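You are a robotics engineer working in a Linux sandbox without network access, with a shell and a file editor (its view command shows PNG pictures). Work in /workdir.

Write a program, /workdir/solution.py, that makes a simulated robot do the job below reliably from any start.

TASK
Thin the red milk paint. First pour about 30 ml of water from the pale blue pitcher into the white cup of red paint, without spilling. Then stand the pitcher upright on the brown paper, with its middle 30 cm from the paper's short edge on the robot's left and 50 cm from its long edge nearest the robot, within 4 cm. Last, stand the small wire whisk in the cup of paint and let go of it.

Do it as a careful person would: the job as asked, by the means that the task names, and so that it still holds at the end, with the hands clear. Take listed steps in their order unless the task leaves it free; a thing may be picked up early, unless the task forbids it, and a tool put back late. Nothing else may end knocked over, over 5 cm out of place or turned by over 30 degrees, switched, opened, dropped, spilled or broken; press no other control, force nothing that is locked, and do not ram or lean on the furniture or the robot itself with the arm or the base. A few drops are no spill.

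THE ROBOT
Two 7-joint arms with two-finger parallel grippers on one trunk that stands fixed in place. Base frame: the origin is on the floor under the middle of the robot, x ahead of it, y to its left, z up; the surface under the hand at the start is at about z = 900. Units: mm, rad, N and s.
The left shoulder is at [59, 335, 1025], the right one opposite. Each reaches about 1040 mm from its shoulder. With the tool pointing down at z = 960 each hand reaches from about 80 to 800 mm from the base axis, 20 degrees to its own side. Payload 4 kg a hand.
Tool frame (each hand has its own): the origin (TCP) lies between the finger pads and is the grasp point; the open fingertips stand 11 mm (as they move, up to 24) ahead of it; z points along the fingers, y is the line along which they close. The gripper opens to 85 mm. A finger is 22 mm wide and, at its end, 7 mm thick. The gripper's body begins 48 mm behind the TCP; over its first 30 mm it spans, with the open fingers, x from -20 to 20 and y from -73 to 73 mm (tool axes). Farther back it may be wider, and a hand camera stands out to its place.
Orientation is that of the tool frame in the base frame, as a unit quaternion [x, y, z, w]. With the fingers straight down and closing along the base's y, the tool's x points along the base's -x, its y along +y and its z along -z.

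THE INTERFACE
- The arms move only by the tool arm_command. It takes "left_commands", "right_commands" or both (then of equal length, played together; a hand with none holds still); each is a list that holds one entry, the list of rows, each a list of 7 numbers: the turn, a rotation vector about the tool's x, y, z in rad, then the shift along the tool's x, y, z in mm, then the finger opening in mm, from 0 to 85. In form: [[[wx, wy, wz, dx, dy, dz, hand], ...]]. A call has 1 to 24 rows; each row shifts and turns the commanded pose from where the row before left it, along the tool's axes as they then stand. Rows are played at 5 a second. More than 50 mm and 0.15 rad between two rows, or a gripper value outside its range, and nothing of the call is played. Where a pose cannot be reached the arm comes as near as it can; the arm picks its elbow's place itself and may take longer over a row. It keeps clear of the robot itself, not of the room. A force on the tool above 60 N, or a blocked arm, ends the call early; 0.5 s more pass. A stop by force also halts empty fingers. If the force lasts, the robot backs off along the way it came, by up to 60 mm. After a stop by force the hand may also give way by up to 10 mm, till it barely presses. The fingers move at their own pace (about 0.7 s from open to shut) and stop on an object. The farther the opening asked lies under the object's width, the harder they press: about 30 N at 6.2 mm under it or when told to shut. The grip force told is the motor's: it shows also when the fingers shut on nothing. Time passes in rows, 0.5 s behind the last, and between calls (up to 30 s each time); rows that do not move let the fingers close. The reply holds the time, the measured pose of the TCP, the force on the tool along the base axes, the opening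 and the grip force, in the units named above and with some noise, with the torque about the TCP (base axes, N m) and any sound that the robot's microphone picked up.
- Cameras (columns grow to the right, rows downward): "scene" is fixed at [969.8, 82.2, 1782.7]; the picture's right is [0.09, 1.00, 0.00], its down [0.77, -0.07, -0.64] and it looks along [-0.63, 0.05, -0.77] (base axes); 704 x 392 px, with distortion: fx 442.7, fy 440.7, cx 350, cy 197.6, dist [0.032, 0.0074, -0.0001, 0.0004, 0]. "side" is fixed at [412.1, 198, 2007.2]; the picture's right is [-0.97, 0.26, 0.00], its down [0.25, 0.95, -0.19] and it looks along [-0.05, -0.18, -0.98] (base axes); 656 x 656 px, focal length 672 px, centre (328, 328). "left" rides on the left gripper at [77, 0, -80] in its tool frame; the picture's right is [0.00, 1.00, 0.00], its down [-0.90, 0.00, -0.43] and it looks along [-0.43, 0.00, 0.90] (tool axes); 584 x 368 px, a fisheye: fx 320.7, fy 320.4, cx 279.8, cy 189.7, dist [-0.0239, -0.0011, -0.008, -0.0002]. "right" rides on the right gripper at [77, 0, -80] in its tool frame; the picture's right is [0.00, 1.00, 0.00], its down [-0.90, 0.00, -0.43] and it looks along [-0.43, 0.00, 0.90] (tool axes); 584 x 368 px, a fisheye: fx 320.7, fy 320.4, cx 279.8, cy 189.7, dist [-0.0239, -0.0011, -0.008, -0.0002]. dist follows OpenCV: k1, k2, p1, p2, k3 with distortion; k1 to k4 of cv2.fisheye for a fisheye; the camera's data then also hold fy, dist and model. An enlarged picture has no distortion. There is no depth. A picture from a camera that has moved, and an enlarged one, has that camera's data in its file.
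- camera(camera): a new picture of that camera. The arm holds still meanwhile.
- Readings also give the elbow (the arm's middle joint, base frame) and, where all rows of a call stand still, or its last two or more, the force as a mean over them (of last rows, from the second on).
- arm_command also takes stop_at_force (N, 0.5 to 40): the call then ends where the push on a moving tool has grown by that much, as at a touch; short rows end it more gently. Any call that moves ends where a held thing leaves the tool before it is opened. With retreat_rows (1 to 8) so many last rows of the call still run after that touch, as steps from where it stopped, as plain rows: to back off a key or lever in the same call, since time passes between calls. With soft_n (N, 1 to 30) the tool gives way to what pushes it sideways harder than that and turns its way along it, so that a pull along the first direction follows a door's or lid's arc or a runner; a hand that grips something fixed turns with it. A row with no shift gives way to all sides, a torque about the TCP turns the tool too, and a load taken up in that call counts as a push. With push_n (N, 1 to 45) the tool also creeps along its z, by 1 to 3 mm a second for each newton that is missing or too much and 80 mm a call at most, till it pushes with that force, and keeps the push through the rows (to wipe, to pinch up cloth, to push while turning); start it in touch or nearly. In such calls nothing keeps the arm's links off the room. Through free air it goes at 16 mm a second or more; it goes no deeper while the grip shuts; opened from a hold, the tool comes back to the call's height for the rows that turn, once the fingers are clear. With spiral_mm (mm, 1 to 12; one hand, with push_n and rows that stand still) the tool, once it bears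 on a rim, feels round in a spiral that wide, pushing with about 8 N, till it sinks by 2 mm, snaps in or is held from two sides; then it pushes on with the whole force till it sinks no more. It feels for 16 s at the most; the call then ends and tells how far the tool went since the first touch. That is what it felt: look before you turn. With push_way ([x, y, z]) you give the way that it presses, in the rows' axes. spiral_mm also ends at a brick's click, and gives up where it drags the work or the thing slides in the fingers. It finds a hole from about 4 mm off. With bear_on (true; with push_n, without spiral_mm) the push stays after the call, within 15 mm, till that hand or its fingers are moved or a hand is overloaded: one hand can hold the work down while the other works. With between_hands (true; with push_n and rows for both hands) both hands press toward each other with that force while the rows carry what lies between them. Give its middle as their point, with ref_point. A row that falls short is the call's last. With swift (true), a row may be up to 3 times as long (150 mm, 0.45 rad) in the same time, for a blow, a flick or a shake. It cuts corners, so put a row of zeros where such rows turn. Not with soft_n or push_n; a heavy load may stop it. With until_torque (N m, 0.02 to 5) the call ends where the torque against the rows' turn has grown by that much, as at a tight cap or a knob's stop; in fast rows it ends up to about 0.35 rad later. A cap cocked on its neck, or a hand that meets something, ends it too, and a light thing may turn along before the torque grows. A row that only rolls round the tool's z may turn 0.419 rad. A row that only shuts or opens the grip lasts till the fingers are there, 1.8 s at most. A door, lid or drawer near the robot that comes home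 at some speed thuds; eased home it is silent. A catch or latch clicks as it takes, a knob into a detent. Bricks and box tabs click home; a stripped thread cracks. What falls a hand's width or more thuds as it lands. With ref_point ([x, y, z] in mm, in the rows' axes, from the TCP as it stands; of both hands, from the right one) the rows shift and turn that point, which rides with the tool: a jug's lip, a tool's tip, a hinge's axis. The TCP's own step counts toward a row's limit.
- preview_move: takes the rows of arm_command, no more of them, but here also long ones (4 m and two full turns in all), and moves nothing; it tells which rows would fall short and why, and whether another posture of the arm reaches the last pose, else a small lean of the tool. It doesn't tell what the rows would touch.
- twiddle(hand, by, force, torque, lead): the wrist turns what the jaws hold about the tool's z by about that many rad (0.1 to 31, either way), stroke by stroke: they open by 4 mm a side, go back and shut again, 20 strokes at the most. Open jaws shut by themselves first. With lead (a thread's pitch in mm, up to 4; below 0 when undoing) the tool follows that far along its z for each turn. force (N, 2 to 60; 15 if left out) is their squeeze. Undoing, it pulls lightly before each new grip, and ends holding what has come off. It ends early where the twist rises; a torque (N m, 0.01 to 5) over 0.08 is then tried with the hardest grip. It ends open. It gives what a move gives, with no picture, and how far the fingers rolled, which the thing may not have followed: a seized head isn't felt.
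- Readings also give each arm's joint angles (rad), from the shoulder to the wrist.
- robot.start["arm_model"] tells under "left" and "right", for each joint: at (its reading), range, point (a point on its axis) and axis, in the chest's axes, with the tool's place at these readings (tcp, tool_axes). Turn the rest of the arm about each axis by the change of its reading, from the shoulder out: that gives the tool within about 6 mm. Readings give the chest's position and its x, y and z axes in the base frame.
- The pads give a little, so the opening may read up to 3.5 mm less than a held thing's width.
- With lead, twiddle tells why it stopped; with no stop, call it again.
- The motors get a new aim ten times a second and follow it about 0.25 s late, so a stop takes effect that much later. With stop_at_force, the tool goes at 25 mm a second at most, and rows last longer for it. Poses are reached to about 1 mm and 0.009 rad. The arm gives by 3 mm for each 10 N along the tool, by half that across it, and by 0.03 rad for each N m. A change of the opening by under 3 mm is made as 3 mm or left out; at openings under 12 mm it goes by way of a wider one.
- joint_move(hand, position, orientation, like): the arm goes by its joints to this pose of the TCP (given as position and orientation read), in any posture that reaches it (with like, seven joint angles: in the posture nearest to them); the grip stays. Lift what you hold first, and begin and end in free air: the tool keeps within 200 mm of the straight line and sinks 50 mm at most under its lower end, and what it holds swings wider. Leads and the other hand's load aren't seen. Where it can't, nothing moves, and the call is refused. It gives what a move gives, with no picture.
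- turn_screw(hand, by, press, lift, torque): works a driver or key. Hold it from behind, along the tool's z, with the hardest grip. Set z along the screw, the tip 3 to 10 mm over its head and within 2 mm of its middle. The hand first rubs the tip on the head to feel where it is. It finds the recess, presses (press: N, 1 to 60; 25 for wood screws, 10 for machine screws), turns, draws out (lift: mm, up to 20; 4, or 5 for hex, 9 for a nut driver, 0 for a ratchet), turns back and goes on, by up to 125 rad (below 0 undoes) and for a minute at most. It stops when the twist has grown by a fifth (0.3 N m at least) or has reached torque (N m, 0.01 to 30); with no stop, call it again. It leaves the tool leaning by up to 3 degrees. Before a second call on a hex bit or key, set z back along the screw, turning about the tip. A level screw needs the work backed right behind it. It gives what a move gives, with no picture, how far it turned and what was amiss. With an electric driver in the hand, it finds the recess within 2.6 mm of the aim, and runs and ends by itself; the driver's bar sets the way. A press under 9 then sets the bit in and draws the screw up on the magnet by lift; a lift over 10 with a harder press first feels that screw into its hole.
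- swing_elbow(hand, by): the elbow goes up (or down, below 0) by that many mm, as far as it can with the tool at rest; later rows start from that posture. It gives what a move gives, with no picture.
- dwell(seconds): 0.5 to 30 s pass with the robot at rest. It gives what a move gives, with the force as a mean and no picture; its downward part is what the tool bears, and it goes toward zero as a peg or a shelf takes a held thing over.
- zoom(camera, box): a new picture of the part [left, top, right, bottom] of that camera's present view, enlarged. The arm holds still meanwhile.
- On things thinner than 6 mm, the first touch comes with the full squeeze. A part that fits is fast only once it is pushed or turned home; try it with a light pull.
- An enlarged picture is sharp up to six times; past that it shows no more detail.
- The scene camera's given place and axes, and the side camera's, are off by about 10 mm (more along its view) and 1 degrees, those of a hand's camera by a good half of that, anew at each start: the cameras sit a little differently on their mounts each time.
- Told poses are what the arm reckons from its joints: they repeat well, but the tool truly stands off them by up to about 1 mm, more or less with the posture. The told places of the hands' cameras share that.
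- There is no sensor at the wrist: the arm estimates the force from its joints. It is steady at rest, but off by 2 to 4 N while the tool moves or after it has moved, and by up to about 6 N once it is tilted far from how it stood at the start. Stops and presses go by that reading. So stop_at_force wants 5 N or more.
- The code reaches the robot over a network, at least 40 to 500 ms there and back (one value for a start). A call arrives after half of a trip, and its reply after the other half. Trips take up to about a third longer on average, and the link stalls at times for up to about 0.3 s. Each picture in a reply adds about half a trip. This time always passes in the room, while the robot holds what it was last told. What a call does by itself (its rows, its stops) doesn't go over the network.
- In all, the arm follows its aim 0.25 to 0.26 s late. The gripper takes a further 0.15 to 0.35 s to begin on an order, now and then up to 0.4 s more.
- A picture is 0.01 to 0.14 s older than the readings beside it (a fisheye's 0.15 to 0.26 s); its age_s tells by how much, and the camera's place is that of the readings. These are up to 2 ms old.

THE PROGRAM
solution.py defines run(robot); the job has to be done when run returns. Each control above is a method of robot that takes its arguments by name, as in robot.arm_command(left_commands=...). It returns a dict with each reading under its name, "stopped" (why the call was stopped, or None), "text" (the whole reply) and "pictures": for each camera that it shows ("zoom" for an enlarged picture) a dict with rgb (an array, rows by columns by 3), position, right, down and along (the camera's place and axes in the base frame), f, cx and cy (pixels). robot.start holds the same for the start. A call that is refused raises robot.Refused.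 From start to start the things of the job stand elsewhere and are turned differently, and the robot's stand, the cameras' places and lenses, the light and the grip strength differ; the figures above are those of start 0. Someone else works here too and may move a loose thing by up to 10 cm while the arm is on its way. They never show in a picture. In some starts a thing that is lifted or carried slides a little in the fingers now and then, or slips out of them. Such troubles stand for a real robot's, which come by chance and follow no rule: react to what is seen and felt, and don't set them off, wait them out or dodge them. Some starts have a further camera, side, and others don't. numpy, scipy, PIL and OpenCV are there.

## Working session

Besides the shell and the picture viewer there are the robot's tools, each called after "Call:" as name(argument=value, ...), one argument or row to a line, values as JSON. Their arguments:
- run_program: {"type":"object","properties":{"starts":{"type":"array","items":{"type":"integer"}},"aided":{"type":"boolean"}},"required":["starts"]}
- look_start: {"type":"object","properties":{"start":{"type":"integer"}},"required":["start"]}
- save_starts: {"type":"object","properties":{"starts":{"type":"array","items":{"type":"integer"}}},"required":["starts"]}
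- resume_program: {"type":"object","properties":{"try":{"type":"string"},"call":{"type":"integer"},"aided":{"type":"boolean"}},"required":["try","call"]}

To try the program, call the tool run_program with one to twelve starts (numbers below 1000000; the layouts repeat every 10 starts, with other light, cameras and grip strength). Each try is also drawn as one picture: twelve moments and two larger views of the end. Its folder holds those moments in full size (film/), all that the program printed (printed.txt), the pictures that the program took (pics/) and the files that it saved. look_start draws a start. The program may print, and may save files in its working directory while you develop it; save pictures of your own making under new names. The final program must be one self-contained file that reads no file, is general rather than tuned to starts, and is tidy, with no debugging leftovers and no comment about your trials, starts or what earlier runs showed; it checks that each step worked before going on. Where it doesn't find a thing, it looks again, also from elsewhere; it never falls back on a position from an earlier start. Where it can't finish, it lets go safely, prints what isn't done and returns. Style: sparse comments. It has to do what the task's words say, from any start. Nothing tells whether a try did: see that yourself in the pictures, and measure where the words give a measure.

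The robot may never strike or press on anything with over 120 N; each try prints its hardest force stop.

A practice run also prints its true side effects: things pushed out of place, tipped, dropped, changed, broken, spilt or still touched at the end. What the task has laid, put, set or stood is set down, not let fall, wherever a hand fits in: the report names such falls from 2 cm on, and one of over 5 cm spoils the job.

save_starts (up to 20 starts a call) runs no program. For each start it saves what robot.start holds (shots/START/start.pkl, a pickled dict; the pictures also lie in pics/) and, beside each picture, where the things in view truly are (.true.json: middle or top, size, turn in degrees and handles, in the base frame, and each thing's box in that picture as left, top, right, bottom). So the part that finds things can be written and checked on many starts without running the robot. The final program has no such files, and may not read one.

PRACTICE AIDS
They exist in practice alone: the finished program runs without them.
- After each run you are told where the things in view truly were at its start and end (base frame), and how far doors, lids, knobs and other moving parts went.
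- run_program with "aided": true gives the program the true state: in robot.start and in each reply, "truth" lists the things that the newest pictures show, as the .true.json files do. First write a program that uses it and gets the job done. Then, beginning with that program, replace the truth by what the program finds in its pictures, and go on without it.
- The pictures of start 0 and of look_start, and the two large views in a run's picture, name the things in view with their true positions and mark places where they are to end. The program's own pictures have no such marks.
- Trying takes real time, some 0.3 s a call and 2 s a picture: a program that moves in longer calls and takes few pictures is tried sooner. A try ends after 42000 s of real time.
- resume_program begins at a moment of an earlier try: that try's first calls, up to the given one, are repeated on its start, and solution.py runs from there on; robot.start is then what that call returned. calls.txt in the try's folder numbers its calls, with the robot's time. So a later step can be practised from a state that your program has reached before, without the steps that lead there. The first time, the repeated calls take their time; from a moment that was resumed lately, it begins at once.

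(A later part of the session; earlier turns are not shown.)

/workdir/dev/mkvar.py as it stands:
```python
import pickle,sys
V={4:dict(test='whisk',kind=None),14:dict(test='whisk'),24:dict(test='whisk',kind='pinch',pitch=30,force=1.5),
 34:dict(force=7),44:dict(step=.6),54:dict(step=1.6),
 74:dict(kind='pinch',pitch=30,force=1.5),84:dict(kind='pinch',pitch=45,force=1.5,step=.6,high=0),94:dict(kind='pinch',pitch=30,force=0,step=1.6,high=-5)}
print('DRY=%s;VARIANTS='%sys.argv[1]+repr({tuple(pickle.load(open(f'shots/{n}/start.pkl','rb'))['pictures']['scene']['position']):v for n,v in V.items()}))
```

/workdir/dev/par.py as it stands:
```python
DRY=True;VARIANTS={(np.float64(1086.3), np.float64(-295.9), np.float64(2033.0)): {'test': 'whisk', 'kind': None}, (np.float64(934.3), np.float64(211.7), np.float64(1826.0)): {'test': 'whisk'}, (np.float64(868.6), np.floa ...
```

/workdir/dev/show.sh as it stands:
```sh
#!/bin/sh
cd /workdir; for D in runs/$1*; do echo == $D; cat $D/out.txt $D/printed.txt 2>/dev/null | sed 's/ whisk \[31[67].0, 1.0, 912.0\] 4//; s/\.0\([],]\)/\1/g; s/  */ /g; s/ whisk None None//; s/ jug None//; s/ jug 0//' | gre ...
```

Call:
run_program(
  starts=[4,14,24],
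  aided=true,
)

```text
start 4: the program ran to its end; ended at 27 s after 21 calls; force stops 0; side effects: whisk is still touched; picture: runs/025_start4/film.png
truly, at the start (base frame, mm): pale blue pitcher middle [568.0, 288.0, 978.0], turned 160.0 degrees; paint cup middle [498.0, -144.0, 938.0], turned 154.0 degrees; papered table top top [540.0, -300.0, 900.0], turned -90.0 degrees; mini whisk middle [316.0, 1.0, 912.0], turned -6.0 degrees; white mixing cup middle [280.0, 595.0, 938.0], turned -90.0 degrees; bottle cap middle [326.0, 323.0, 1030.0], turned -28.0 degrees; kitchen scale tare button middle [238.0, 729.0, 919.0], slid to -0.0 (shut 0.0, open 2.0); powder spoon middle [475.0, 700.0, 909.0], turned -87.0 degrees; kitchen scale middle [320.0, 790.0, 909.0], turned -86.0 degrees; bonding agent bottle middle [326.0, 323.0, 967.0], turned -28.0 degrees; two-inch paint brush middle [405.0, 57.0, 907.0], turned 4.0 degrees; yellow mixing cup middle [580.0, 600.0, 938.0], turned -90.0 degrees; kraft paper sheet middle [534.0, -316.0, 900.0], its own corners [[172.0, 411.0, 900.0], [165.0, -1039.0, 900.0], [887.0, -1044.0, 900.0], [888.0, 435.0, 900.0]], 100% lying open; half-painted board middle [504.0, -425.0, 910.0], turned -21.0 degrees; used measuring scoop middle [356.0, 231.0, 918.0], turned -90.0 degrees; mixer switch middle [424.0, 922.0, 933.0], slid to 0.0 (shut 0.0, open 12.0)
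truly, at the end (base frame, mm): pale blue pitcher middle [567.0, 287.0, 978.0], turned 160.0 degrees; paint cup middle [498.0, -145.0, 938.0], turned 154.0 degrees; papered table top top [540.0, -300.0, 900.0], turned -90.0 degrees; mini whisk middle [470.0, -148.0, 1115.0], turned -1.0 degrees; kraft paper sheet middle [534.0, -317.0, 900.0], its own corners [[171.0, 408.0, 900.0], [167.0, -1041.0, 900.0], [889.0, -1044.0, 900.0], [886.0, 435.0, 900.0]], 100% lying open; half-painted board middle [505.0, -425.0, 910.0], turned -21.0 degrees; two-inch paint brush middle [405.0, 55.0, 907.0], turned 4.0 degrees; wax lump middle [340.0, -699.0, 906.0], turned -90.0 degrees
truly, parts that move: kitchen scale tare button slides from 0 (shut) to 2 (open) mm: -0 at the start, -0 to -0 on the way, -0 at the end; mixer switch slides from 0 (shut) to 12 (open) mm: 0 at the start, 0 to 0 on the way, 0 at the end

start 14: the program ran to its end; ended at 66 s after 57 calls; force stops 0; side effects: whisk is still touched; picture: runs/025_start14/film.png
truly, at the start (base frame, mm): pale blue pitcher middle [568.0, 288.0, 978.0], turned 160.0 degrees; paint cup middle [498.0, -144.0, 938.0], turned 154.0 degrees; papered table top top [540.0, -300.0, 900.0], turned -90.0 degrees; mini whisk middle [316.0, 1.0, 912.0], turned -6.0 degrees; white mixing cup middle [280.0, 595.0, 938.0], turned -90.0 degrees; bottle cap middle [326.0, 323.0, 1030.0], turned -28.0 degrees; kitchen scale tare button middle [238.0, 729.0, 919.0], slid to -0.0 (shut 0.0, open 2.0); powder spoon middle [475.0, 700.0, 909.0], turned -87.0 degrees; kitchen scale middle [320.0, 790.0, 909.0], turned -86.0 degrees; bonding agent bottle middle [326.0, 323.0, 967.0], turned -28.0 degrees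; two-inch paint brush middle [405.0, 57.0, 907.0], turned 4.0 degrees; kraft paper sheet middle [534.0, -316.0, 900.0], its own corners [[172.0, 411.0, 900.0], [165.0, -1039.0, 900.0], [887.0, -1044.0, 900.0], [888.0, 435.0, 900.0]], 100% lying open; yellow mixing cup middle [580.0, 600.0, 938.0], turned -90.0 degrees; half-painted board middle [504.0, -424.0, 910.0], turned -21.0 degrees; used measuring scoop middle [356.0, 231.0, 918.0], turned -90.0 degrees; mixer switch middle [424.0, 922.0, 933.0], slid to 0.0 (shut 0.0, open 12.0)
truly, at the end (base frame, mm): pale blue pitcher middle [567.0, 287.0, 978.0], turned 160.0 degrees; paint cup middle [498.0, -145.0, 938.0], turned 154.0 degrees; papered table top top [540.0, -300.0, 900.0], turned -90.0 degrees; mini whisk middle [469.0, -147.0, 1115.0], turned 0.0 degrees; kraft paper sheet middle [534.0, -317.0, 900.0], its own corners [[170.0, 408.0, 900.0], [167.0, -1041.0, 900.0], [889.0, -1044.0, 900.0], [886.0, 435.0, 900.0]], 100% lying open; half-painted board middle [505.0, -425.0, 910.0], turned -21.0 degrees; two-inch paint brush middle [405.0, 55.0, 907.0], turned 4.0 degrees
truly, parts that move: kitchen scale tare button slides from 0 (shut) to 2 (open) mm: -0 at the start, -0 to -0 on the way, -0 at the end; mixer switch slides from 0 (shut) to 12 (open) mm: 0 at the start, 0 to 0 on the way, 0 at the end

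start 24: the program ran to its end; ended at 57 s after 62 calls; force stops 0; side effects: whisk is still touched; picture: runs/025_start24/film.png
truly, at the start (base frame, mm): pale blue pitcher middle [568.0, 288.0, 978.0], turned 160.0 degrees; paint cup middle [498.0, -144.0, 938.0], turned 154.0 degrees; papered table top top [540.0, -300.0, 900.0], turned -90.0 degrees; mini whisk middle [316.0, 1.0, 912.0], turned -6.0 degrees; white mixing cup middle [280.0, 595.0, 938.0], turned -90.0 degrees; bottle cap middle [326.0, 323.0, 1030.0], turned -28.0 degrees; kitchen scale tare button middle [238.0, 729.0, 919.0], slid to -0.0 (shut 0.0, open 2.0); powder spoon middle [475.0, 700.0, 909.0], turned -87.0 degrees; two-inch paint brush middle [405.0, 57.0, 907.0], turned 4.0 degrees; kitchen scale middle [320.0, 790.0, 909.0], turned -86.0 degrees; bonding agent bottle middle [326.0, 323.0, 967.0], turned -28.0 degrees; yellow mixing cup middle [580.0, 600.0, 938.0], turned -90.0 degrees; kraft paper sheet middle [534.0, -316.0, 900.0], its own corners [[172.0, 411.0, 900.0], [165.0, -1039.0, 900.0], [887.0, -1044.0, 900.0], [888.0, 435.0, 900.0]], 100% lying open; half-painted board middle [504.0, -425.0, 910.0], turned -21.0 degrees; used measuring scoop middle [356.0, 231.0, 918.0], turned -90.0 degrees; mixer switch middle [424.0, 922.0, 933.0], slid to 0.0 (shut 0.0, open 12.0)
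truly, at the end (base frame, mm): pale blue pitcher middle [567.0, 287.0, 978.0], turned 160.0 degrees; paint cup middle [496.0, -145.0, 938.0], turned 159.0 degrees; papered table top top [540.0, -300.0, 900.0], turned -90.0 degrees; mini whisk middle [516.0, -161.0, 1117.0], turned 135.0 degrees; kraft paper sheet middle [534.0, -317.0, 900.0], its own corners [[170.0, 408.0, 900.0], [167.0, -1041.0, 900.0], [889.0, -1045.0, 900.0], [886.0, 435.0, 900.0]], 100% lying open; half-painted board middle [505.0, -426.0, 910.0], turned -21.0 degrees; two-inch paint brush middle [405.0, 55.0, 907.0], turned 4.0 degrees
truly, parts that move: kitchen scale tare button slides from 0 (shut) to 2 (open) mm: -0 at the start, -0 to -0 on the way, -0 at the end; mixer switch slides from 0 (shut) to 12 (open) mm: 0 at the start, 0 to 0 on the way, 0 at the end
```

```bash
cd /workdir; python dev/mkvar.py False > dev/par.py; dev/mk.sh src/a_base.py src/b_view.py src/d_plan.py dev/truthlib.py dev/e9lib.py dev/e13.py dev/par.py dev/e15.py
```

```text
ok
```

Call:
run_program(
  starts=[4,14,24,34,44,54,74,84,94],
  aided=true,
)

```text
start 4: the program ran to its end; ended at 38 s after 33 calls; force stops 0; side effects: none; picture: runs/026_start4/film.png
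truly, at the start (base frame, mm): pale blue pitcher middle [568.0, 288.0, 978.0], turned 160.0 degrees; paint cup middle [498.0, -144.0, 938.0], turned 154.0 degrees; papered table top top [540.0, -300.0, 900.0], turned -90.0 degrees; mini whisk middle [316.0, 1.0, 912.0], turned -6.0 degrees; white mixing cup middle [280.0, 595.0, 938.0], turned -90.0 degrees; bottle cap middle [326.0, 323.0, 1030.0], turned -28.0 degrees; kitchen scale tare button middle [238.0, 729.0, 919.0], slid to -0.0 (shut 0.0, open 2.0); powder spoon middle [475.0, 700.0, 909.0], turned -87.0 degrees; kitchen scale middle [320.0, 790.0, 909.0], turned -86.0 degrees; bonding agent bottle middle [326.0, 323.0, 967.0], turned -28.0 degrees; two-inch paint brush middle [405.0, 57.0, 907.0], turned 4.0 degrees; yellow mixing cup middle [580.0, 600.0, 938.0], turned -90.0 degrees; kraft paper sheet middle [534.0, -316.0, 900.0], its own corners [[172.0, 411.0, 900.0], [165.0, -1039.0, 900.0], [887.0, -1044.0, 900.0], [888.0, 435.0, 900.0]], 100% lying open; half-painted board middle [504.0, -425.0, 910.0], turned -21.0 degrees; used measuring scoop middle [356.0, 231.0, 918.0], turned -90.0 degrees; mixer switch middle [424.0, 922.0, 933.0], slid to 0.0 (shut 0.0, open 12.0)
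truly, at the end (base frame, mm): pale blue pitcher middle [566.0, 286.0, 978.0], turned 160.0 degrees; paint cup middle [498.0, -156.0, 938.0], turned 149.0 degrees; papered table top top [540.0, -300.0, 900.0], turned -90.0 degrees; mini whisk middle [474.0, -154.0, 959.0], turned -4.0 degrees; kraft paper sheet middle [536.0, -319.0, 900.0], its own corners [[170.0, 406.0, 900.0], [171.0, -1044.0, 900.0], [893.0, -1045.0, 900.0], [885.0, 435.0, 900.0]], 100% lying open; two-inch paint brush middle [405.0, 53.0, 907.0], turned 4.0 degrees; half-painted board middle [507.0, -427.0, 910.0], turned -21.0 degrees; used measuring scoop middle [355.0, 227.0, 918.0], turned -90.0 degrees; bottle cap middle [324.0, 319.0, 1030.0], turned -28.0 degrees; bonding agent bottle middle [324.0, 319.0, 967.0], turned -28.0 degrees; wax lump middle [344.0, -702.0, 906.0], turned -90.0 degrees
truly, parts that move: kitchen scale tare button slides from 0 (shut) to 2 (open) mm: -0 at the start, -0 to -0 on the way, -0 at the end; mixer switch slides from 0 (shut) to 12 (open) mm: 0 at the start, 0 to 0 on the way, 0 at the end

start 14: the program ran to its end; ended at 81 s after 69 calls; force stops 0; side effects: none; picture: runs/026_start14/film.png
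truly, at the start (base frame, mm): pale blue pitcher middle [568.0, 288.0, 978.0], turned 160.0 degrees; paint cup middle [498.0, -144.0, 938.0], turned 154.0 degrees; papered table top top [540.0, -300.0, 900.0], turned -90.0 degrees; mini whisk middle [316.0, 1.0, 912.0], turned -6.0 degrees; white mixing cup middle [280.0, 595.0, 938.0], turned -90.0 degrees; bottle cap middle [326.0, 323.0, 1030.0], turned -28.0 degrees; kitchen scale tare button middle [238.0, 729.0, 919.0], slid to -0.0 (shut 0.0, open 2.0); powder spoon middle [475.0, 700.0, 909.0], turned -87.0 degrees; kitchen scale middle [320.0, 790.0, 909.0], turned -86.0 degrees; bonding agent bottle middle [326.0, 323.0, 967.0], turned -28.0 degrees; two-inch paint brush middle [405.0, 57.0, 907.0], turned 4.0 degrees; kraft paper sheet middle [534.0, -316.0, 900.0], its own corners [[172.0, 411.0, 900.0], [165.0, -1039.0, 900.0], [887.0, -1044.0, 900.0], [888.0, 435.0, 900.0]], 100% lying open; yellow mixing cup middle [580.0, 600.0, 938.0], turned -90.0 degrees; half-painted board middle [504.0, -424.0, 910.0], turned -21.0 degrees; used measuring scoop middle [356.0, 231.0, 918.0], turned -90.0 degrees; mixer switch middle [424.0, 922.0, 933.0], slid to 0.0 (shut 0.0, open 12.0)
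truly, at the end (base frame, mm): pale blue pitcher middle [567.0, 287.0, 978.0], turned 160.0 degrees; paint cup middle [498.0, -145.0, 938.0], turned 154.0 degrees; papered table top top [540.0, -300.0, 900.0], turned -90.0 degrees; mini whisk middle [476.0, -135.0, 959.0], turned -22.0 degrees; kraft paper sheet middle [534.0, -317.0, 900.0], its own corners [[170.0, 408.0, 900.0], [167.0, -1040.0, 900.0], [889.0, -1044.0, 900.0], [886.0, 435.0, 900.0]], 100% lying open; two-inch paint brush middle [405.0, 55.0, 907.0], turned 4.0 degrees; half-painted board middle [505.0, -425.0, 910.0], turned -21.0 degrees; used measuring scoop middle [355.0, 229.0, 918.0], turned -90.0 degrees; bottle cap middle [324.0, 320.0, 1030.0], turned -28.0 degrees; bonding agent bottle middle [324.0, 320.0, 967.0], turned -28.0 degrees
truly, parts that move: kitchen scale tare button slides from 0 (shut) to 2 (open) mm: -0 at the start, -0 to -0 on the way, -0 at the end; mixer switch slides from 0 (shut) to 12 (open) mm: 0 at the start, 0 to 0 on the way, 0 at the end

start 24: the program ran to its end; ended at 68 s after 74 calls; force stops 0; side effects: none; picture: runs/026_start24/film.png
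truly, at the start (base frame, mm): pale blue pitcher middle [568.0, 288.0, 978.0], turned 160.0 degrees; paint cup middle [498.0, -144.0, 938.0], turned 154.0 degrees; papered table top top [540.0, -300.0, 900.0], turned -90.0 degrees; mini whisk middle [316.0, 1.0, 912.0], turned -6.0 degrees; white mixing cup middle [280.0, 595.0, 938.0], turned -90.0 degrees; bottle cap middle [326.0, 323.0, 1030.0], turned -28.0 degrees; kitchen scale tare button middle [238.0, 729.0, 919.0], slid to -0.0 (shut 0.0, open 2.0); powder spoon middle [475.0, 700.0, 909.0], turned -87.0 degrees; two-inch paint brush middle [405.0, 57.0, 907.0], turned 4.0 degrees; kitchen scale middle [320.0, 790.0, 909.0], turned -86.0 degrees; bonding agent bottle middle [326.0, 323.0, 967.0], turned -28.0 degrees; yellow mixing cup middle [580.0, 600.0, 938.0], turned -90.0 degrees; kraft paper sheet middle [534.0, -316.0, 900.0], its own corners [[172.0, 411.0, 900.0], [165.0, -1039.0, 900.0], [887.0, -1044.0, 900.0], [888.0, 435.0, 900.0]], 100% lying open; half-painted board middle [504.0, -425.0, 910.0], turned -21.0 degrees; used measuring scoop middle [356.0, 231.0, 918.0], turned -90.0 degrees; mixer switch middle [424.0, 922.0, 933.0], slid to 0.0 (shut 0.0, open 12.0)
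truly, at the end (base frame, mm): pale blue pitcher middle [568.0, 287.0, 978.0], turned 160.0 degrees; paint cup middle [498.0, -142.0, 938.0], turned 157.0 degrees; papered table top top [540.0, -300.0, 900.0], turned -90.0 degrees; mini whisk middle [513.0, -160.0, 959.0], turned 131.0 degrees; kraft paper sheet middle [535.0, -317.0, 900.0], its own corners [[171.0, 408.0, 900.0], [168.0, -1042.0, 900.0], [890.0, -1044.0, 900.0], [887.0, 435.0, 900.0]], 100% lying open; two-inch paint brush middle [405.0, 55.0, 907.0], turned 4.0 degrees; half-painted board middle [505.0, -426.0, 910.0], turned -21.0 degrees; used measuring scoop middle [355.0, 229.0, 918.0], turned -90.0 degrees
truly, parts that move: kitchen scale tare button slides from 0 (shut) to 2 (open) mm: -0 at the start, -0 to -0 on the way, -0 at the end; mixer switch slides from 0 (shut) to 12 (open) mm: 0 at the start, 0 to 0 on the way, 0 at the end

start 34: the program ran to its end; ended at 111 s after 126 calls; force stops 0; side effects: spilled 10 ml, which were soaked up; pitcher is still touched; picture: runs/026_start34/film.png
truly, at the start (base frame, mm): pale blue pitcher middle [568.0, 288.0, 978.0], turned 160.0 degrees; paint cup middle [498.0, -144.0, 938.0], turned 154.0 degrees; papered table top top [540.0, -300.0, 900.0], turned -90.0 degrees; mini whisk middle [316.0, 1.0, 912.0], turned -6.0 degrees; white mixing cup middle [280.0, 595.0, 938.0], turned -90.0 degrees; bottle cap middle [326.0, 323.0, 1030.0], turned -28.0 degrees; kitchen scale tare button middle [238.0, 729.0, 919.0], slid to -0.0 (shut 0.0, open 2.0); powder spoon middle [475.0, 700.0, 909.0], turned -87.0 degrees; kitchen scale middle [320.0, 790.0, 909.0], turned -86.0 degrees; bonding agent bottle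 middle [326.0, 323.0, 967.0], turned -28.0 degrees; two-inch paint brush middle [405.0, 57.0, 907.0], turned 4.0 degrees; kraft paper sheet middle [534.0, -316.0, 900.0], its own corners [[172.0, 411.0, 900.0], [165.0, -1039.0, 900.0], [887.0, -1044.0, 900.0], [888.0, 435.0, 900.0]], 100% lying open; yellow mixing cup middle [580.0, 600.0, 938.0], turned -90.0 degrees; half-painted board middle [504.0, -424.0, 910.0], turned -21.0 degrees; used measuring scoop middle [356.0, 231.0, 918.0], turned -90.0 degrees; mixer switch middle [424.0, 922.0, 933.0], slid to 0.0 (shut 0.0, open 12.0)
truly, at the end (base frame, mm): pale blue pitcher middle [653.0, -197.0, 1062.0], turned 154.0 degrees; paint cup middle [498.0, -144.0, 938.0], turned 152.0 degrees; mini whisk middle [316.0, 1.0, 912.0], turned -6.0 degrees; kraft paper sheet middle [534.0, -316.0, 900.0], its own corners [[172.0, 411.0, 900.0], [165.0, -1039.0, 900.0], [887.0, -1044.0, 900.0], [888.0, 435.0, 900.0]], 100% lying open; half-painted board middle [504.0, -424.0, 910.0], turned -21.0 degrees; two-inch paint brush middle [405.0, 57.0, 907.0], turned 4.0 degrees
truly, parts that move: kitchen scale tare button slides from 0 (shut) to 2 (open) mm: -0 at the start, -0 to -0 on the way, -0 at the end; mixer switch slides from 0 (shut) to 12 (open) mm: 0 at the start, 0 to 0 on the way, 0 at the end

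start 44: the program ran to its end; ended at 88 s after 107 calls; force stops 0; side effects: pitcher is still touched; picture: runs/026_start44/film.png
truly, at the start (base frame, mm): pale blue pitcher middle [568.0, 288.0, 978.0], turned 160.0 degrees; paint cup middle [498.0, -144.0, 938.0], turned 154.0 degrees; papered table top top [540.0, -300.0, 900.0], turned -90.0 degrees; mini whisk middle [316.0, 1.0, 912.0], turned -6.0 degrees; white mixing cup middle [280.0, 595.0, 938.0], turned -90.0 degrees; bottle cap middle [326.0, 323.0, 1030.0], turned -28.0 degrees; kitchen scale tare button middle [238.0, 729.0, 919.0], slid to -0.0 (shut 0.0, open 2.0); powder spoon middle [475.0, 700.0, 909.0], turned -87.0 degrees; kitchen scale middle [320.0, 790.0, 909.0], turned -86.0 degrees; bonding agent bottle middle [326.0, 323.0, 967.0], turned -28.0 degrees; two-inch paint brush middle [405.0, 57.0, 907.0], turned 4.0 degrees; yellow mixing cup middle [580.0, 600.0, 938.0], turned -90.0 degrees; kraft paper sheet middle [534.0, -316.0, 900.0], its own corners [[172.0, 411.0, 900.0], [165.0, -1039.0, 900.0], [887.0, -1044.0, 900.0], [888.0, 435.0, 900.0]], 100% lying open; used measuring scoop middle [356.0, 231.0, 918.0], turned -90.0 degrees; mixer switch middle [424.0, 922.0, 933.0], slid to 0.0 (shut 0.0, open 12.0); powder tub middle [590.0, 810.0, 943.0], turned -55.0 degrees
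truly, at the end (base frame, mm): pale blue pitcher middle [652.0, -202.0, 1060.0], turned 155.0 degrees; paint cup middle [498.0, -146.0, 938.0], turned -170.0 degrees; papered table top top [540.0, -300.0, 900.0], turned -90.0 degrees; mini whisk middle [316.0, 1.0, 912.0], turned -6.0 degrees; kraft paper sheet middle [534.0, -316.0, 900.0], its own corners [[172.0, 411.0, 900.0], [165.0, -1039.0, 900.0], [887.0, -1044.0, 900.0], [888.0, 435.0, 900.0]], 100% lying open; half-painted board middle [504.0, -425.0, 910.0], turned -21.0 degrees; two-inch paint brush middle [405.0, 57.0, 907.0], turned 4.0 degrees
truly, parts that move: kitchen scale tare button slides from 0 (shut) to 2 (open) mm: -0 at the start, -0 to -0 on the way, -0 at the end; mixer switch slides from 0 (shut) to 12 (open) mm: 0 at the start, 0 to 0 on the way, 0 at the end

start 54: the program ran to its end; ended at 107 s after 137 calls; force stops 0; side effects: spilled 6 ml, which were soaked up; picture: runs/026_start54/film.png
truly, at the start (base frame, mm): pale blue pitcher middle [568.0, 288.0, 978.0], turned 160.0 degrees; paint cup middle [498.0, -144.0, 938.0], turned 154.0 degrees; papered table top top [540.0, -300.0, 900.0], turned -90.0 degrees; mini whisk middle [316.0, 1.0, 912.0], turned -6.0 degrees; white mixing cup middle [280.0, 595.0, 938.0], turned -90.0 degrees; bottle cap middle [326.0, 323.0, 1030.0], turned -28.0 degrees; kitchen scale tare button middle [238.0, 729.0, 919.0], slid to -0.0 (shut 0.0, open 2.0); powder spoon middle [475.0, 700.0, 909.0], turned -87.0 degrees; kitchen scale middle [320.0, 790.0, 909.0], turned -86.0 degrees; two-inch paint brush middle [405.0, 57.0, 907.0], turned 4.0 degrees; bonding agent bottle middle [326.0, 323.0, 967.0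], turned -28.0 degrees; yellow mixing cup middle [580.0, 600.0, 938.0], turned -90.0 degrees; kraft paper sheet middle [534.0, -316.0, 900.0], its own corners [[172.0, 411.0, 900.0], [165.0, -1039.0, 900.0], [887.0, -1044.0, 900.0], [888.0, 435.0, 900.0]], 100% lying open; half-painted board middle [504.0, -425.0, 910.0], turned -21.0 degrees; used measuring scoop middle [356.0, 231.0, 918.0], turned -90.0 degrees; mixer switch middle [424.0, 922.0, 933.0], slid to 0.0 (shut 0.0, open 12.0)
truly, at the end (base frame, mm): pale blue pitcher middle [628.0, 218.0, 978.0], turned -66.0 degrees; paint cup middle [494.0, -143.0, 938.0], turned 154.0 degrees; papered table top top [540.0, -300.0, 900.0], turned -90.0 degrees; mini whisk middle [315.0, 0.0, 912.0], turned -6.0 degrees; kraft paper sheet middle [534.0, -316.0, 900.0], its own corners [[166.0, 408.0, 900.0], [171.0, -1042.0, 900.0], [893.0, -1041.0, 900.0], [881.0, 439.0, 900.0]], 100% lying open; half-painted board middle [505.0, -424.0, 910.0], turned -21.0 degrees; two-inch paint brush middle [404.0, 56.0, 907.0], turned 4.0 degrees
truly, parts that move: kitchen scale tare button slides from 0 (shut) to 2 (open) mm: -0 at the start, -0 to -0 on the way, -0 at the end; mixer switch slides from 0 (shut) to 12 (open) mm: 0 at the start, 0 to 0 on the way, 0 at the end

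start 74: the program ran to its end; ended at 86 s after 105 calls; force stops 0; side effects: spilled 5 ml, which were soaked up; pitcher is still touched; picture: runs/026_start74/film.png
truly, at the start (base frame, mm): pale blue pitcher middle [568.0, 288.0, 978.0], turned 160.0 degrees; paint cup middle [498.0, -144.0, 938.0], turned 154.0 degrees; papered table top top [540.0, -300.0, 900.0], turned -90.0 degrees; mini whisk middle [316.0, 1.0, 912.0], turned -6.0 degrees; white mixing cup middle [280.0, 595.0, 938.0], turned -90.0 degrees; bottle cap middle [326.0, 323.0, 1030.0], turned -28.0 degrees; kitchen scale tare button middle [238.0, 729.0, 919.0], slid to -0.0 (shut 0.0, open 2.0); two-inch paint brush middle [405.0, 57.0, 907.0], turned 4.0 degrees; powder spoon middle [475.0, 700.0, 909.0], turned -87.0 degrees; kitchen scale middle [320.0, 790.0, 909.0], turned -86.0 degrees; bonding agent bottle middle [326.0, 323.0, 967.0], turned -28.0 degrees; yellow mixing cup middle [580.0, 600.0, 938.0], turned -90.0 degrees; kraft paper sheet middle [534.0, -316.0, 900.0], its own corners [[172.0, 411.0, 900.0], [165.0, -1039.0, 900.0], [887.0, -1044.0, 900.0], [888.0, 435.0, 900.0]], 100% lying open; used measuring scoop middle [356.0, 231.0, 918.0], turned -90.0 degrees; mixer switch middle [424.0, 922.0, 933.0], slid to 0.0 (shut 0.0, open 12.0); half-painted board middle [504.0, -424.0, 910.0], turned -21.0 degrees
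truly, at the end (base frame, mm): pale blue pitcher middle [654.0, -199.0, 1062.0], turned 150.0 degrees; paint cup middle [501.0, -145.0, 938.0], turned 165.0 degrees; papered table top top [540.0, -300.0, 900.0], turned -90.0 degrees; mini whisk middle [317.0, 1.0, 912.0], turned -6.0 degrees; kraft paper sheet middle [534.0, -316.0, 900.0], its own corners [[172.0, 411.0, 900.0], [165.0, -1039.0, 900.0], [887.0, -1044.0, 900.0], [888.0, 435.0, 900.0]], 100% lying open; half-painted board middle [504.0, -424.0, 910.0], turned -21.0 degrees; two-inch paint brush middle [405.0, 57.0, 907.0], turned 4.0 degrees
truly, parts that move: kitchen scale tare button slides from 0 (shut) to 2 (open) mm: -0 at the start, -0 to -0 on the way, -0 at the end; mixer switch slides from 0 (shut) to 12 (open) mm: 0 at the start, 0 to 0 on the way, 0 at the end

start 84: the program ran to its end; ended at 121 s after 105 calls; force stops 0; side effects: spilled 5 ml, which were soaked up; pitcher is still touched; picture: runs/026_start84/film.png
truly, at the start (base frame, mm): pale blue pitcher middle [568.0, 288.0, 978.0], turned 160.0 degrees; paint cup middle [498.0, -144.0, 938.0], turned 154.0 degrees; papered table top top [540.0, -300.0, 900.0], turned -90.0 degrees; mini whisk middle [316.0, 1.0, 912.0], turned -6.0 degrees; white mixing cup middle [280.0, 595.0, 938.0], turned -90.0 degrees; bottle cap middle [326.0, 323.0, 1030.0], turned -28.0 degrees; kitchen scale tare button middle [238.0, 729.0, 919.0], slid to -0.0 (shut 0.0, open 2.0); powder spoon middle [475.0, 700.0, 909.0], turned -87.0 degrees; kitchen scale middle [320.0, 790.0, 909.0], turned -86.0 degrees; bonding agent bottle middle [326.0, 323.0, 967.0], turned -28.0 degrees; two-inch paint brush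 middle [405.0, 57.0, 907.0], turned 4.0 degrees; yellow mixing cup middle [580.0, 600.0, 938.0], turned -90.0 degrees; kraft paper sheet middle [534.0, -316.0, 900.0], its own corners [[172.0, 411.0, 900.0], [165.0, -1039.0, 900.0], [887.0, -1044.0, 900.0], [888.0, 435.0, 900.0]], 100% lying open; half-painted board middle [504.0, -425.0, 910.0], turned -21.0 degrees; used measuring scoop middle [356.0, 231.0, 918.0], turned -90.0 degrees; mixer switch middle [424.0, 922.0, 933.0], slid to 0.0 (shut 0.0, open 12.0)
truly, at the end (base frame, mm): pale blue pitcher middle [652.0, -203.0, 1054.0], turned 151.0 degrees; paint cup middle [499.0, -139.0, 938.0], turned 159.0 degrees; papered table top top [540.0, -300.0, 900.0], turned -90.0 degrees; mini whisk middle [316.0, 1.0, 912.0], turned -6.0 degrees; kraft paper sheet middle [534.0, -316.0, 900.0], its own corners [[172.0, 411.0, 900.0], [165.0, -1039.0, 900.0], [887.0, -1044.0, 900.0], [888.0, 435.0, 900.0]], 100% lying open; half-painted board middle [504.0, -425.0, 910.0], turned -21.0 degrees; two-inch paint brush middle [405.0, 57.0, 907.0], turned 4.0 degrees
truly, parts that move: kitchen scale tare button slides from 0 (shut) to 2 (open) mm: -0 at the start, -0 to -0 on the way, -0 at the end; mixer switch slides from 0 (shut) to 12 (open) mm: 0 at the start, 0 to 0 on the way, 0 at the end

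start 94: the program ran to its end; ended at 124 s after 104 calls; force stops 0; side effects: spilled 5 ml, which were soaked up; pitcher is still touched; picture: runs/026_start94/film.png
truly, at the start (base frame, mm): pale blue pitcher middle [568.0, 288.0, 978.0], turned 160.0 degrees; paint cup middle [498.0, -144.0, 938.0], turned 154.0 degrees; papered table top top [540.0, -300.0, 900.0], turned -90.0 degrees; mini whisk middle [316.0, 1.0, 912.0], turned -6.0 degrees; bottle cap middle [326.0, 323.0, 1030.0], turned -28.0 degrees; bonding agent bottle middle [326.0, 323.0, 967.0], turned -28.0 degrees; used measuring scoop middle [356.0, 231.0, 918.0], turned -90.0 degrees; two-inch paint brush middle [405.0, 57.0, 907.0], turned 4.0 degrees; kraft paper sheet middle [534.0, -316.0, 900.0], its own corners [[172.0, 411.0, 900.0], [165.0, -1039.0, 900.0], [887.0, -1044.0, 900.0], [888.0, 435.0, 900.0]], 100% lying open; half-painted board middle [504.0, -425.0, 910.0], turned -21.0 degrees
truly, at the end (base frame, mm): pale blue pitcher middle [655.0, -204.0, 1048.0], turned 151.0 degrees; paint cup middle [499.0, -146.0, 938.0], turned 151.0 degrees; papered table top top [540.0, -300.0, 900.0], turned -90.0 degrees; mini whisk middle [316.0, 1.0, 912.0], turned -6.0 degrees; kraft paper sheet middle [534.0, -316.0, 900.0], its own corners [[172.0, 411.0, 900.0], [165.0, -1039.0, 900.0], [887.0, -1044.0, 900.0], [888.0, 435.0, 900.0]], 100% lying open; half-painted board middle [504.0, -425.0, 910.0], turned -21.0 degrees; two-inch paint brush middle [405.0, 57.0, 907.0], turned 4.0 degrees
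```

```bash
cd /workdir; for n in 4 14 24; do echo == $n; cat runs/026_start$n/out.txt | sed 's/\.0\([],]\)/\1/g; s/  */ /g; s/ jug None//; s/ jug 0//' | grep -v '^None$' | cut -c1-190; done
```

```text
== 4
{'test': 'whisk', 'kind': None, 'az': 250, 'pitch': 8, 'force': 15, 'step': 1, 'fwd': 12, 'high': 8, 'release': [3.5, 12]}
whisk az 180.0 -50.0 1.0
None None [-0.5 -0.3 8.1]
shut 10.0 [ 0.3 3. 10. ]
None 10.0 {'name': 'mini whisk', 'centre': [316, 1, 1025], 'size': [173, 33, 32], 'yaw': -6, 'tilt': 4, 'foot_top_z': [1002, 1047]} [3.160e+02 1.000e+00 1.028e+03]
cup 20.5 cup [499, -147, 938] 0 154.0 F [ 0.7 0.2 -1.7] 85.2 whisk [316, 0, 1024] 4
over 23.7 cup [499, -147, 938] 0 154.0 F [ 0. -0.8 -2.7] 85.2 whisk [473, -148, 1076] 61
near 25.6 cup [499, -147, 938] 0 154.0 F [ 0.1 -0.7 -2.6] 85.2 whisk [471, -149, 1019] 61
[ 472. -147. 1022.]
down 35 27.4 cup [499, -147, 938] 0 152.0 F [-0.1 -0.8 -2.7] 85.2 whisk [471, -149, 1000] 61
[-1.1 0.6 0.7]
down 18 28.9 cup [499, -151, 938] 0 151.0 F [ 0.1 -0.8 -2.6] 85.2 whisk [471, -149, 984] 61
[-2.8 -0.5 1.1]
down 0 30.5 cup [498, -155, 938] 0 150.0 F [ 0.1 -0.8 -2.6] 85.2 whisk [471, -150, 965] 62
[-2. -0.5 2.2]
released 32.1 cup [498, -156, 938] 0 149.0 F [ 0.2 -0.9 -2.7] 85.2 whisk [474, -154, 959] 42
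left away 34.0 cup [498, -156, 938] 0 149.0 F [ 0.5 -1. -2.9] 85.2 whisk [474, -154, 959] 42
waited 37.8 cup [498, -156, 938] 0 149.0 F [ 0.5 -0.7 -3. ] 85.2 whisk [474, -154, 959] 42
real minutes 4.110093343257904
== 14
{'test': 'whisk', 'kind': 'press', 'az': 250, 'pitch': 8, 'force': 15, 'step': 1, 'fwd': 12, 'high': 8, 'release': [3.5, 12]}
whisk az 180.0 -50.0 1.0
None None [-1.5 -0.1 7.1]
shut 10.0 [0.2 6.2 8.8]
None 10.0 {'name': 'mini whisk', 'centre': [315, -2, 1025], 'size': [173, 33, 32], 'yaw': -6, 'tilt': 4, 'foot_top_z': [1002, 1048]} [ 3.150e+02 -1.000e+00 1.028e+03]
over 25.6 cup [498, -145, 938] 0 154.0 F [ 2. -2.1 1.1] 85.1 whisk [315, -2, 1025] 4
 0 [ 0.5 -0. 1.6] [ 0.8 -1. 3.4]
 1 [0.3 0.3 0.9] [ 1.3 -1.2 4.8]
 2 [-0. 0.5 0.7] [ 1.4 -1.5 7.7]
 3 [-0. 0.6 0.1] [ 1.7 -1.6 9.5]
 4 [-0.1 0.6 -0.2] [ 2.1 -1.9 13.8]
 5 [-0.1 0.6 -0.3] [ 2. -2.4 16.6]
 6 [-0.1 0.6 -0.4] [ 1.9 -2.7 19.1]
held 36.0 cup [498, -144, 938] 0 154.0 F [ 1.9 -2.7 19.1] 85.1 whisk [315, -2, 1025] 4
cup 36.0 cup [498, -144, 938] 0 154.0 F [ 1.9 -2.7 19.1] 85.1 whisk [315, -2, 1025] 4
over 39.9 cup [498, -144, 938] 1 154.0 F [ 1.4 -2.9 19.6] 85.1 whisk [470, -146, 1075] 61
near 42.1 cup [498, -144, 938] 1 154.0 F [ 1.6 -2.9 19.4] 85.1 whisk [469, -146, 1020] 61
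[ 471. -144. 1022.]
down 35 44.4 cup [498, -144, 938] 0 154.0 F [ 1.8 -3.2 19.6] 85.1 whisk [469, -147, 1001] 61
[1.4 0.1 0.6]
down 18 46.1 cup [498, -144, 938] 0 154.0 F [ 1.3 -3.5 21.2] 85.1 whisk [470, -147, 987] 61
[ 0.7 -0.1 6.7]
down 0 48.0 cup [498, -144, 938] 1 154.0 F [-0.9 -2.2 19.1] 85.1 whisk [474, -146, 984] 45
[ 6.1 -3.5 25.6]
released 51.7 cup [498, -144, 938] 0 154.0 F [ 0.8 -1.9 21.9] 85.1 whisk [483, -152, 969] 55
left away 53.7 cup [498, -144, 938] 0 154.0 F [-0.1 -2.1 21.4] 85.1 whisk [476, -135, 959] 59
waited 58.0 cup [498, -144, 938] 0 154.0 F [-0.2 -2. 21.4] 85.1 whisk [476, -135, 959] 59
before 85.1 59.8:498,-144,938/0/154
eased 85.1 64.2:498,-145,938/0/154 65.6:498,-145,938/0/154 67.1:498,-145,938/0/154 68.5:498,-145,938/0/154 69.9:498,-145,938/0/154 71.3:498,-145,938/0/154
lifted 85.1 75.0:498,-145,938/0/154 76.4:498,-145,938/0/154 77.7:498,-145,938/0/154
away 80.0 cup [498, -145, 938] 0 154.0 F [ 0.3 -2. 0.6] 85.1 whisk [476, -135, 959] 60
real minutes 4.735237987836202
== 24
{'test': 'whisk', 'kind': 'pinch', 'az': 250, 'pitch': 30, 'force': 1.5, 'step': 1, 'fwd': 12, 'high': 8, 'release': [3.5, 12]}
whisk az 320.0 50.0 0.8862446222990232
None None [-1.2 0.1 7.8]
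shut 9.9 [-0.1 6.4 10.7]
None 9.9 {'name': 'mini whisk', 'centre': [316, -1, 1025], 'size': [173, 33, 32], 'yaw': -5, 'tilt': 4, 'foot_top_z': [1002, 1047]} [ 3.150e+02 -1.000e+00 1.028e+03]
over 23.7 cup [499, -145, 938] 0 154.0 F [-1. -0.9 -0.1] 26.0 whisk [317, -1, 1024] 4
shut 26.8 cup [497, -146, 938] 0 154.0 F [ 0.8 -0.2 3.8] 9.9 whisk [316, -1, 1024] 4
held 27.9 cup [497, -145, 938] 0 154.0 F [ 0.1 -0.6 6.7] 9.9 whisk [316, -1, 1024] 4
cup 27.9 cup [497, -145, 938] 0 154.0 F [ 0.1 -0.6 6.7] 9.9 whisk [316, -1, 1024] 4
over 33.5 cup [497, -145, 938] 1 154.0 F [ 0. -0.7 6.1] 9.9 whisk [518, -165, 1075] 61
near 35.1 cup [497, -145, 938] 1 154.0 F [-0.7 -1. 5.9] 9.9 whisk [519, -161, 1023] 53
[ 518. -163. 1022.]
down 35 36.7 cup [497, -145, 938] 0 154.0 F [-0.3 -0.2 7.2] 9.6 whisk [519, -155, 1011] 43
[ 2.1 -0.6 4.4]
down 18 38.2 cup [496, -141, 938] 1 155.0 F [-4. 0.1 11.7] 9.6 whisk [522, -155, 990] 42
[ 3.7 -5.3 -1.4]
down 0 39.4 cup [495, -139, 938] 0 156.0 F [-3.3 4.2 7.4] 9.1 whisk [522, -154, 978] 42
[ 4.3 -7.4 1.7]
released 41.7 cup [496, -141, 939] 1 156.0 F [-2.1 1.9 8.5] 9.1 whisk [512, -159, 960] 37
left away 43.5 cup [496, -141, 939] 1 156.0 F [-2.6 3.5 9. ] 9.1 whisk [512, -159, 960] 38
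waited 47.2 cup [497, -143, 939] 1 155.0 F [-1.4 2.4 8.3] 9.1 whisk [512, -161, 960] 38
before 9.1 48.2:497,-143,939/1/155
open +3 12.5 50.9:497,-142,938/0/158 52.5:498,-142,938/0/157 53.4:498,-142,938/0/157 54.3:498,-142,938/0/157 55.1:498,-142,938/0/157
open +12 21.3 57.4:498,-142,938/0/157 58.2:498,-142,938/0/157 59.1:498,-142,938/0/157 60.0:498,-142,938/0/157 60.8:498,-142,938/0/157
lifted 21.3 64.3:498,-142,938/0/157 65.2:498,-142,938/0/157 66.0:498,-142,938/0/157
away 67.7 cup [498, -142, 938] 0 157.0 F [ 0.1 1.8 -1. ] 21.3 whisk [513, -160, 959] 50
real minutes 6.172465312480926
```

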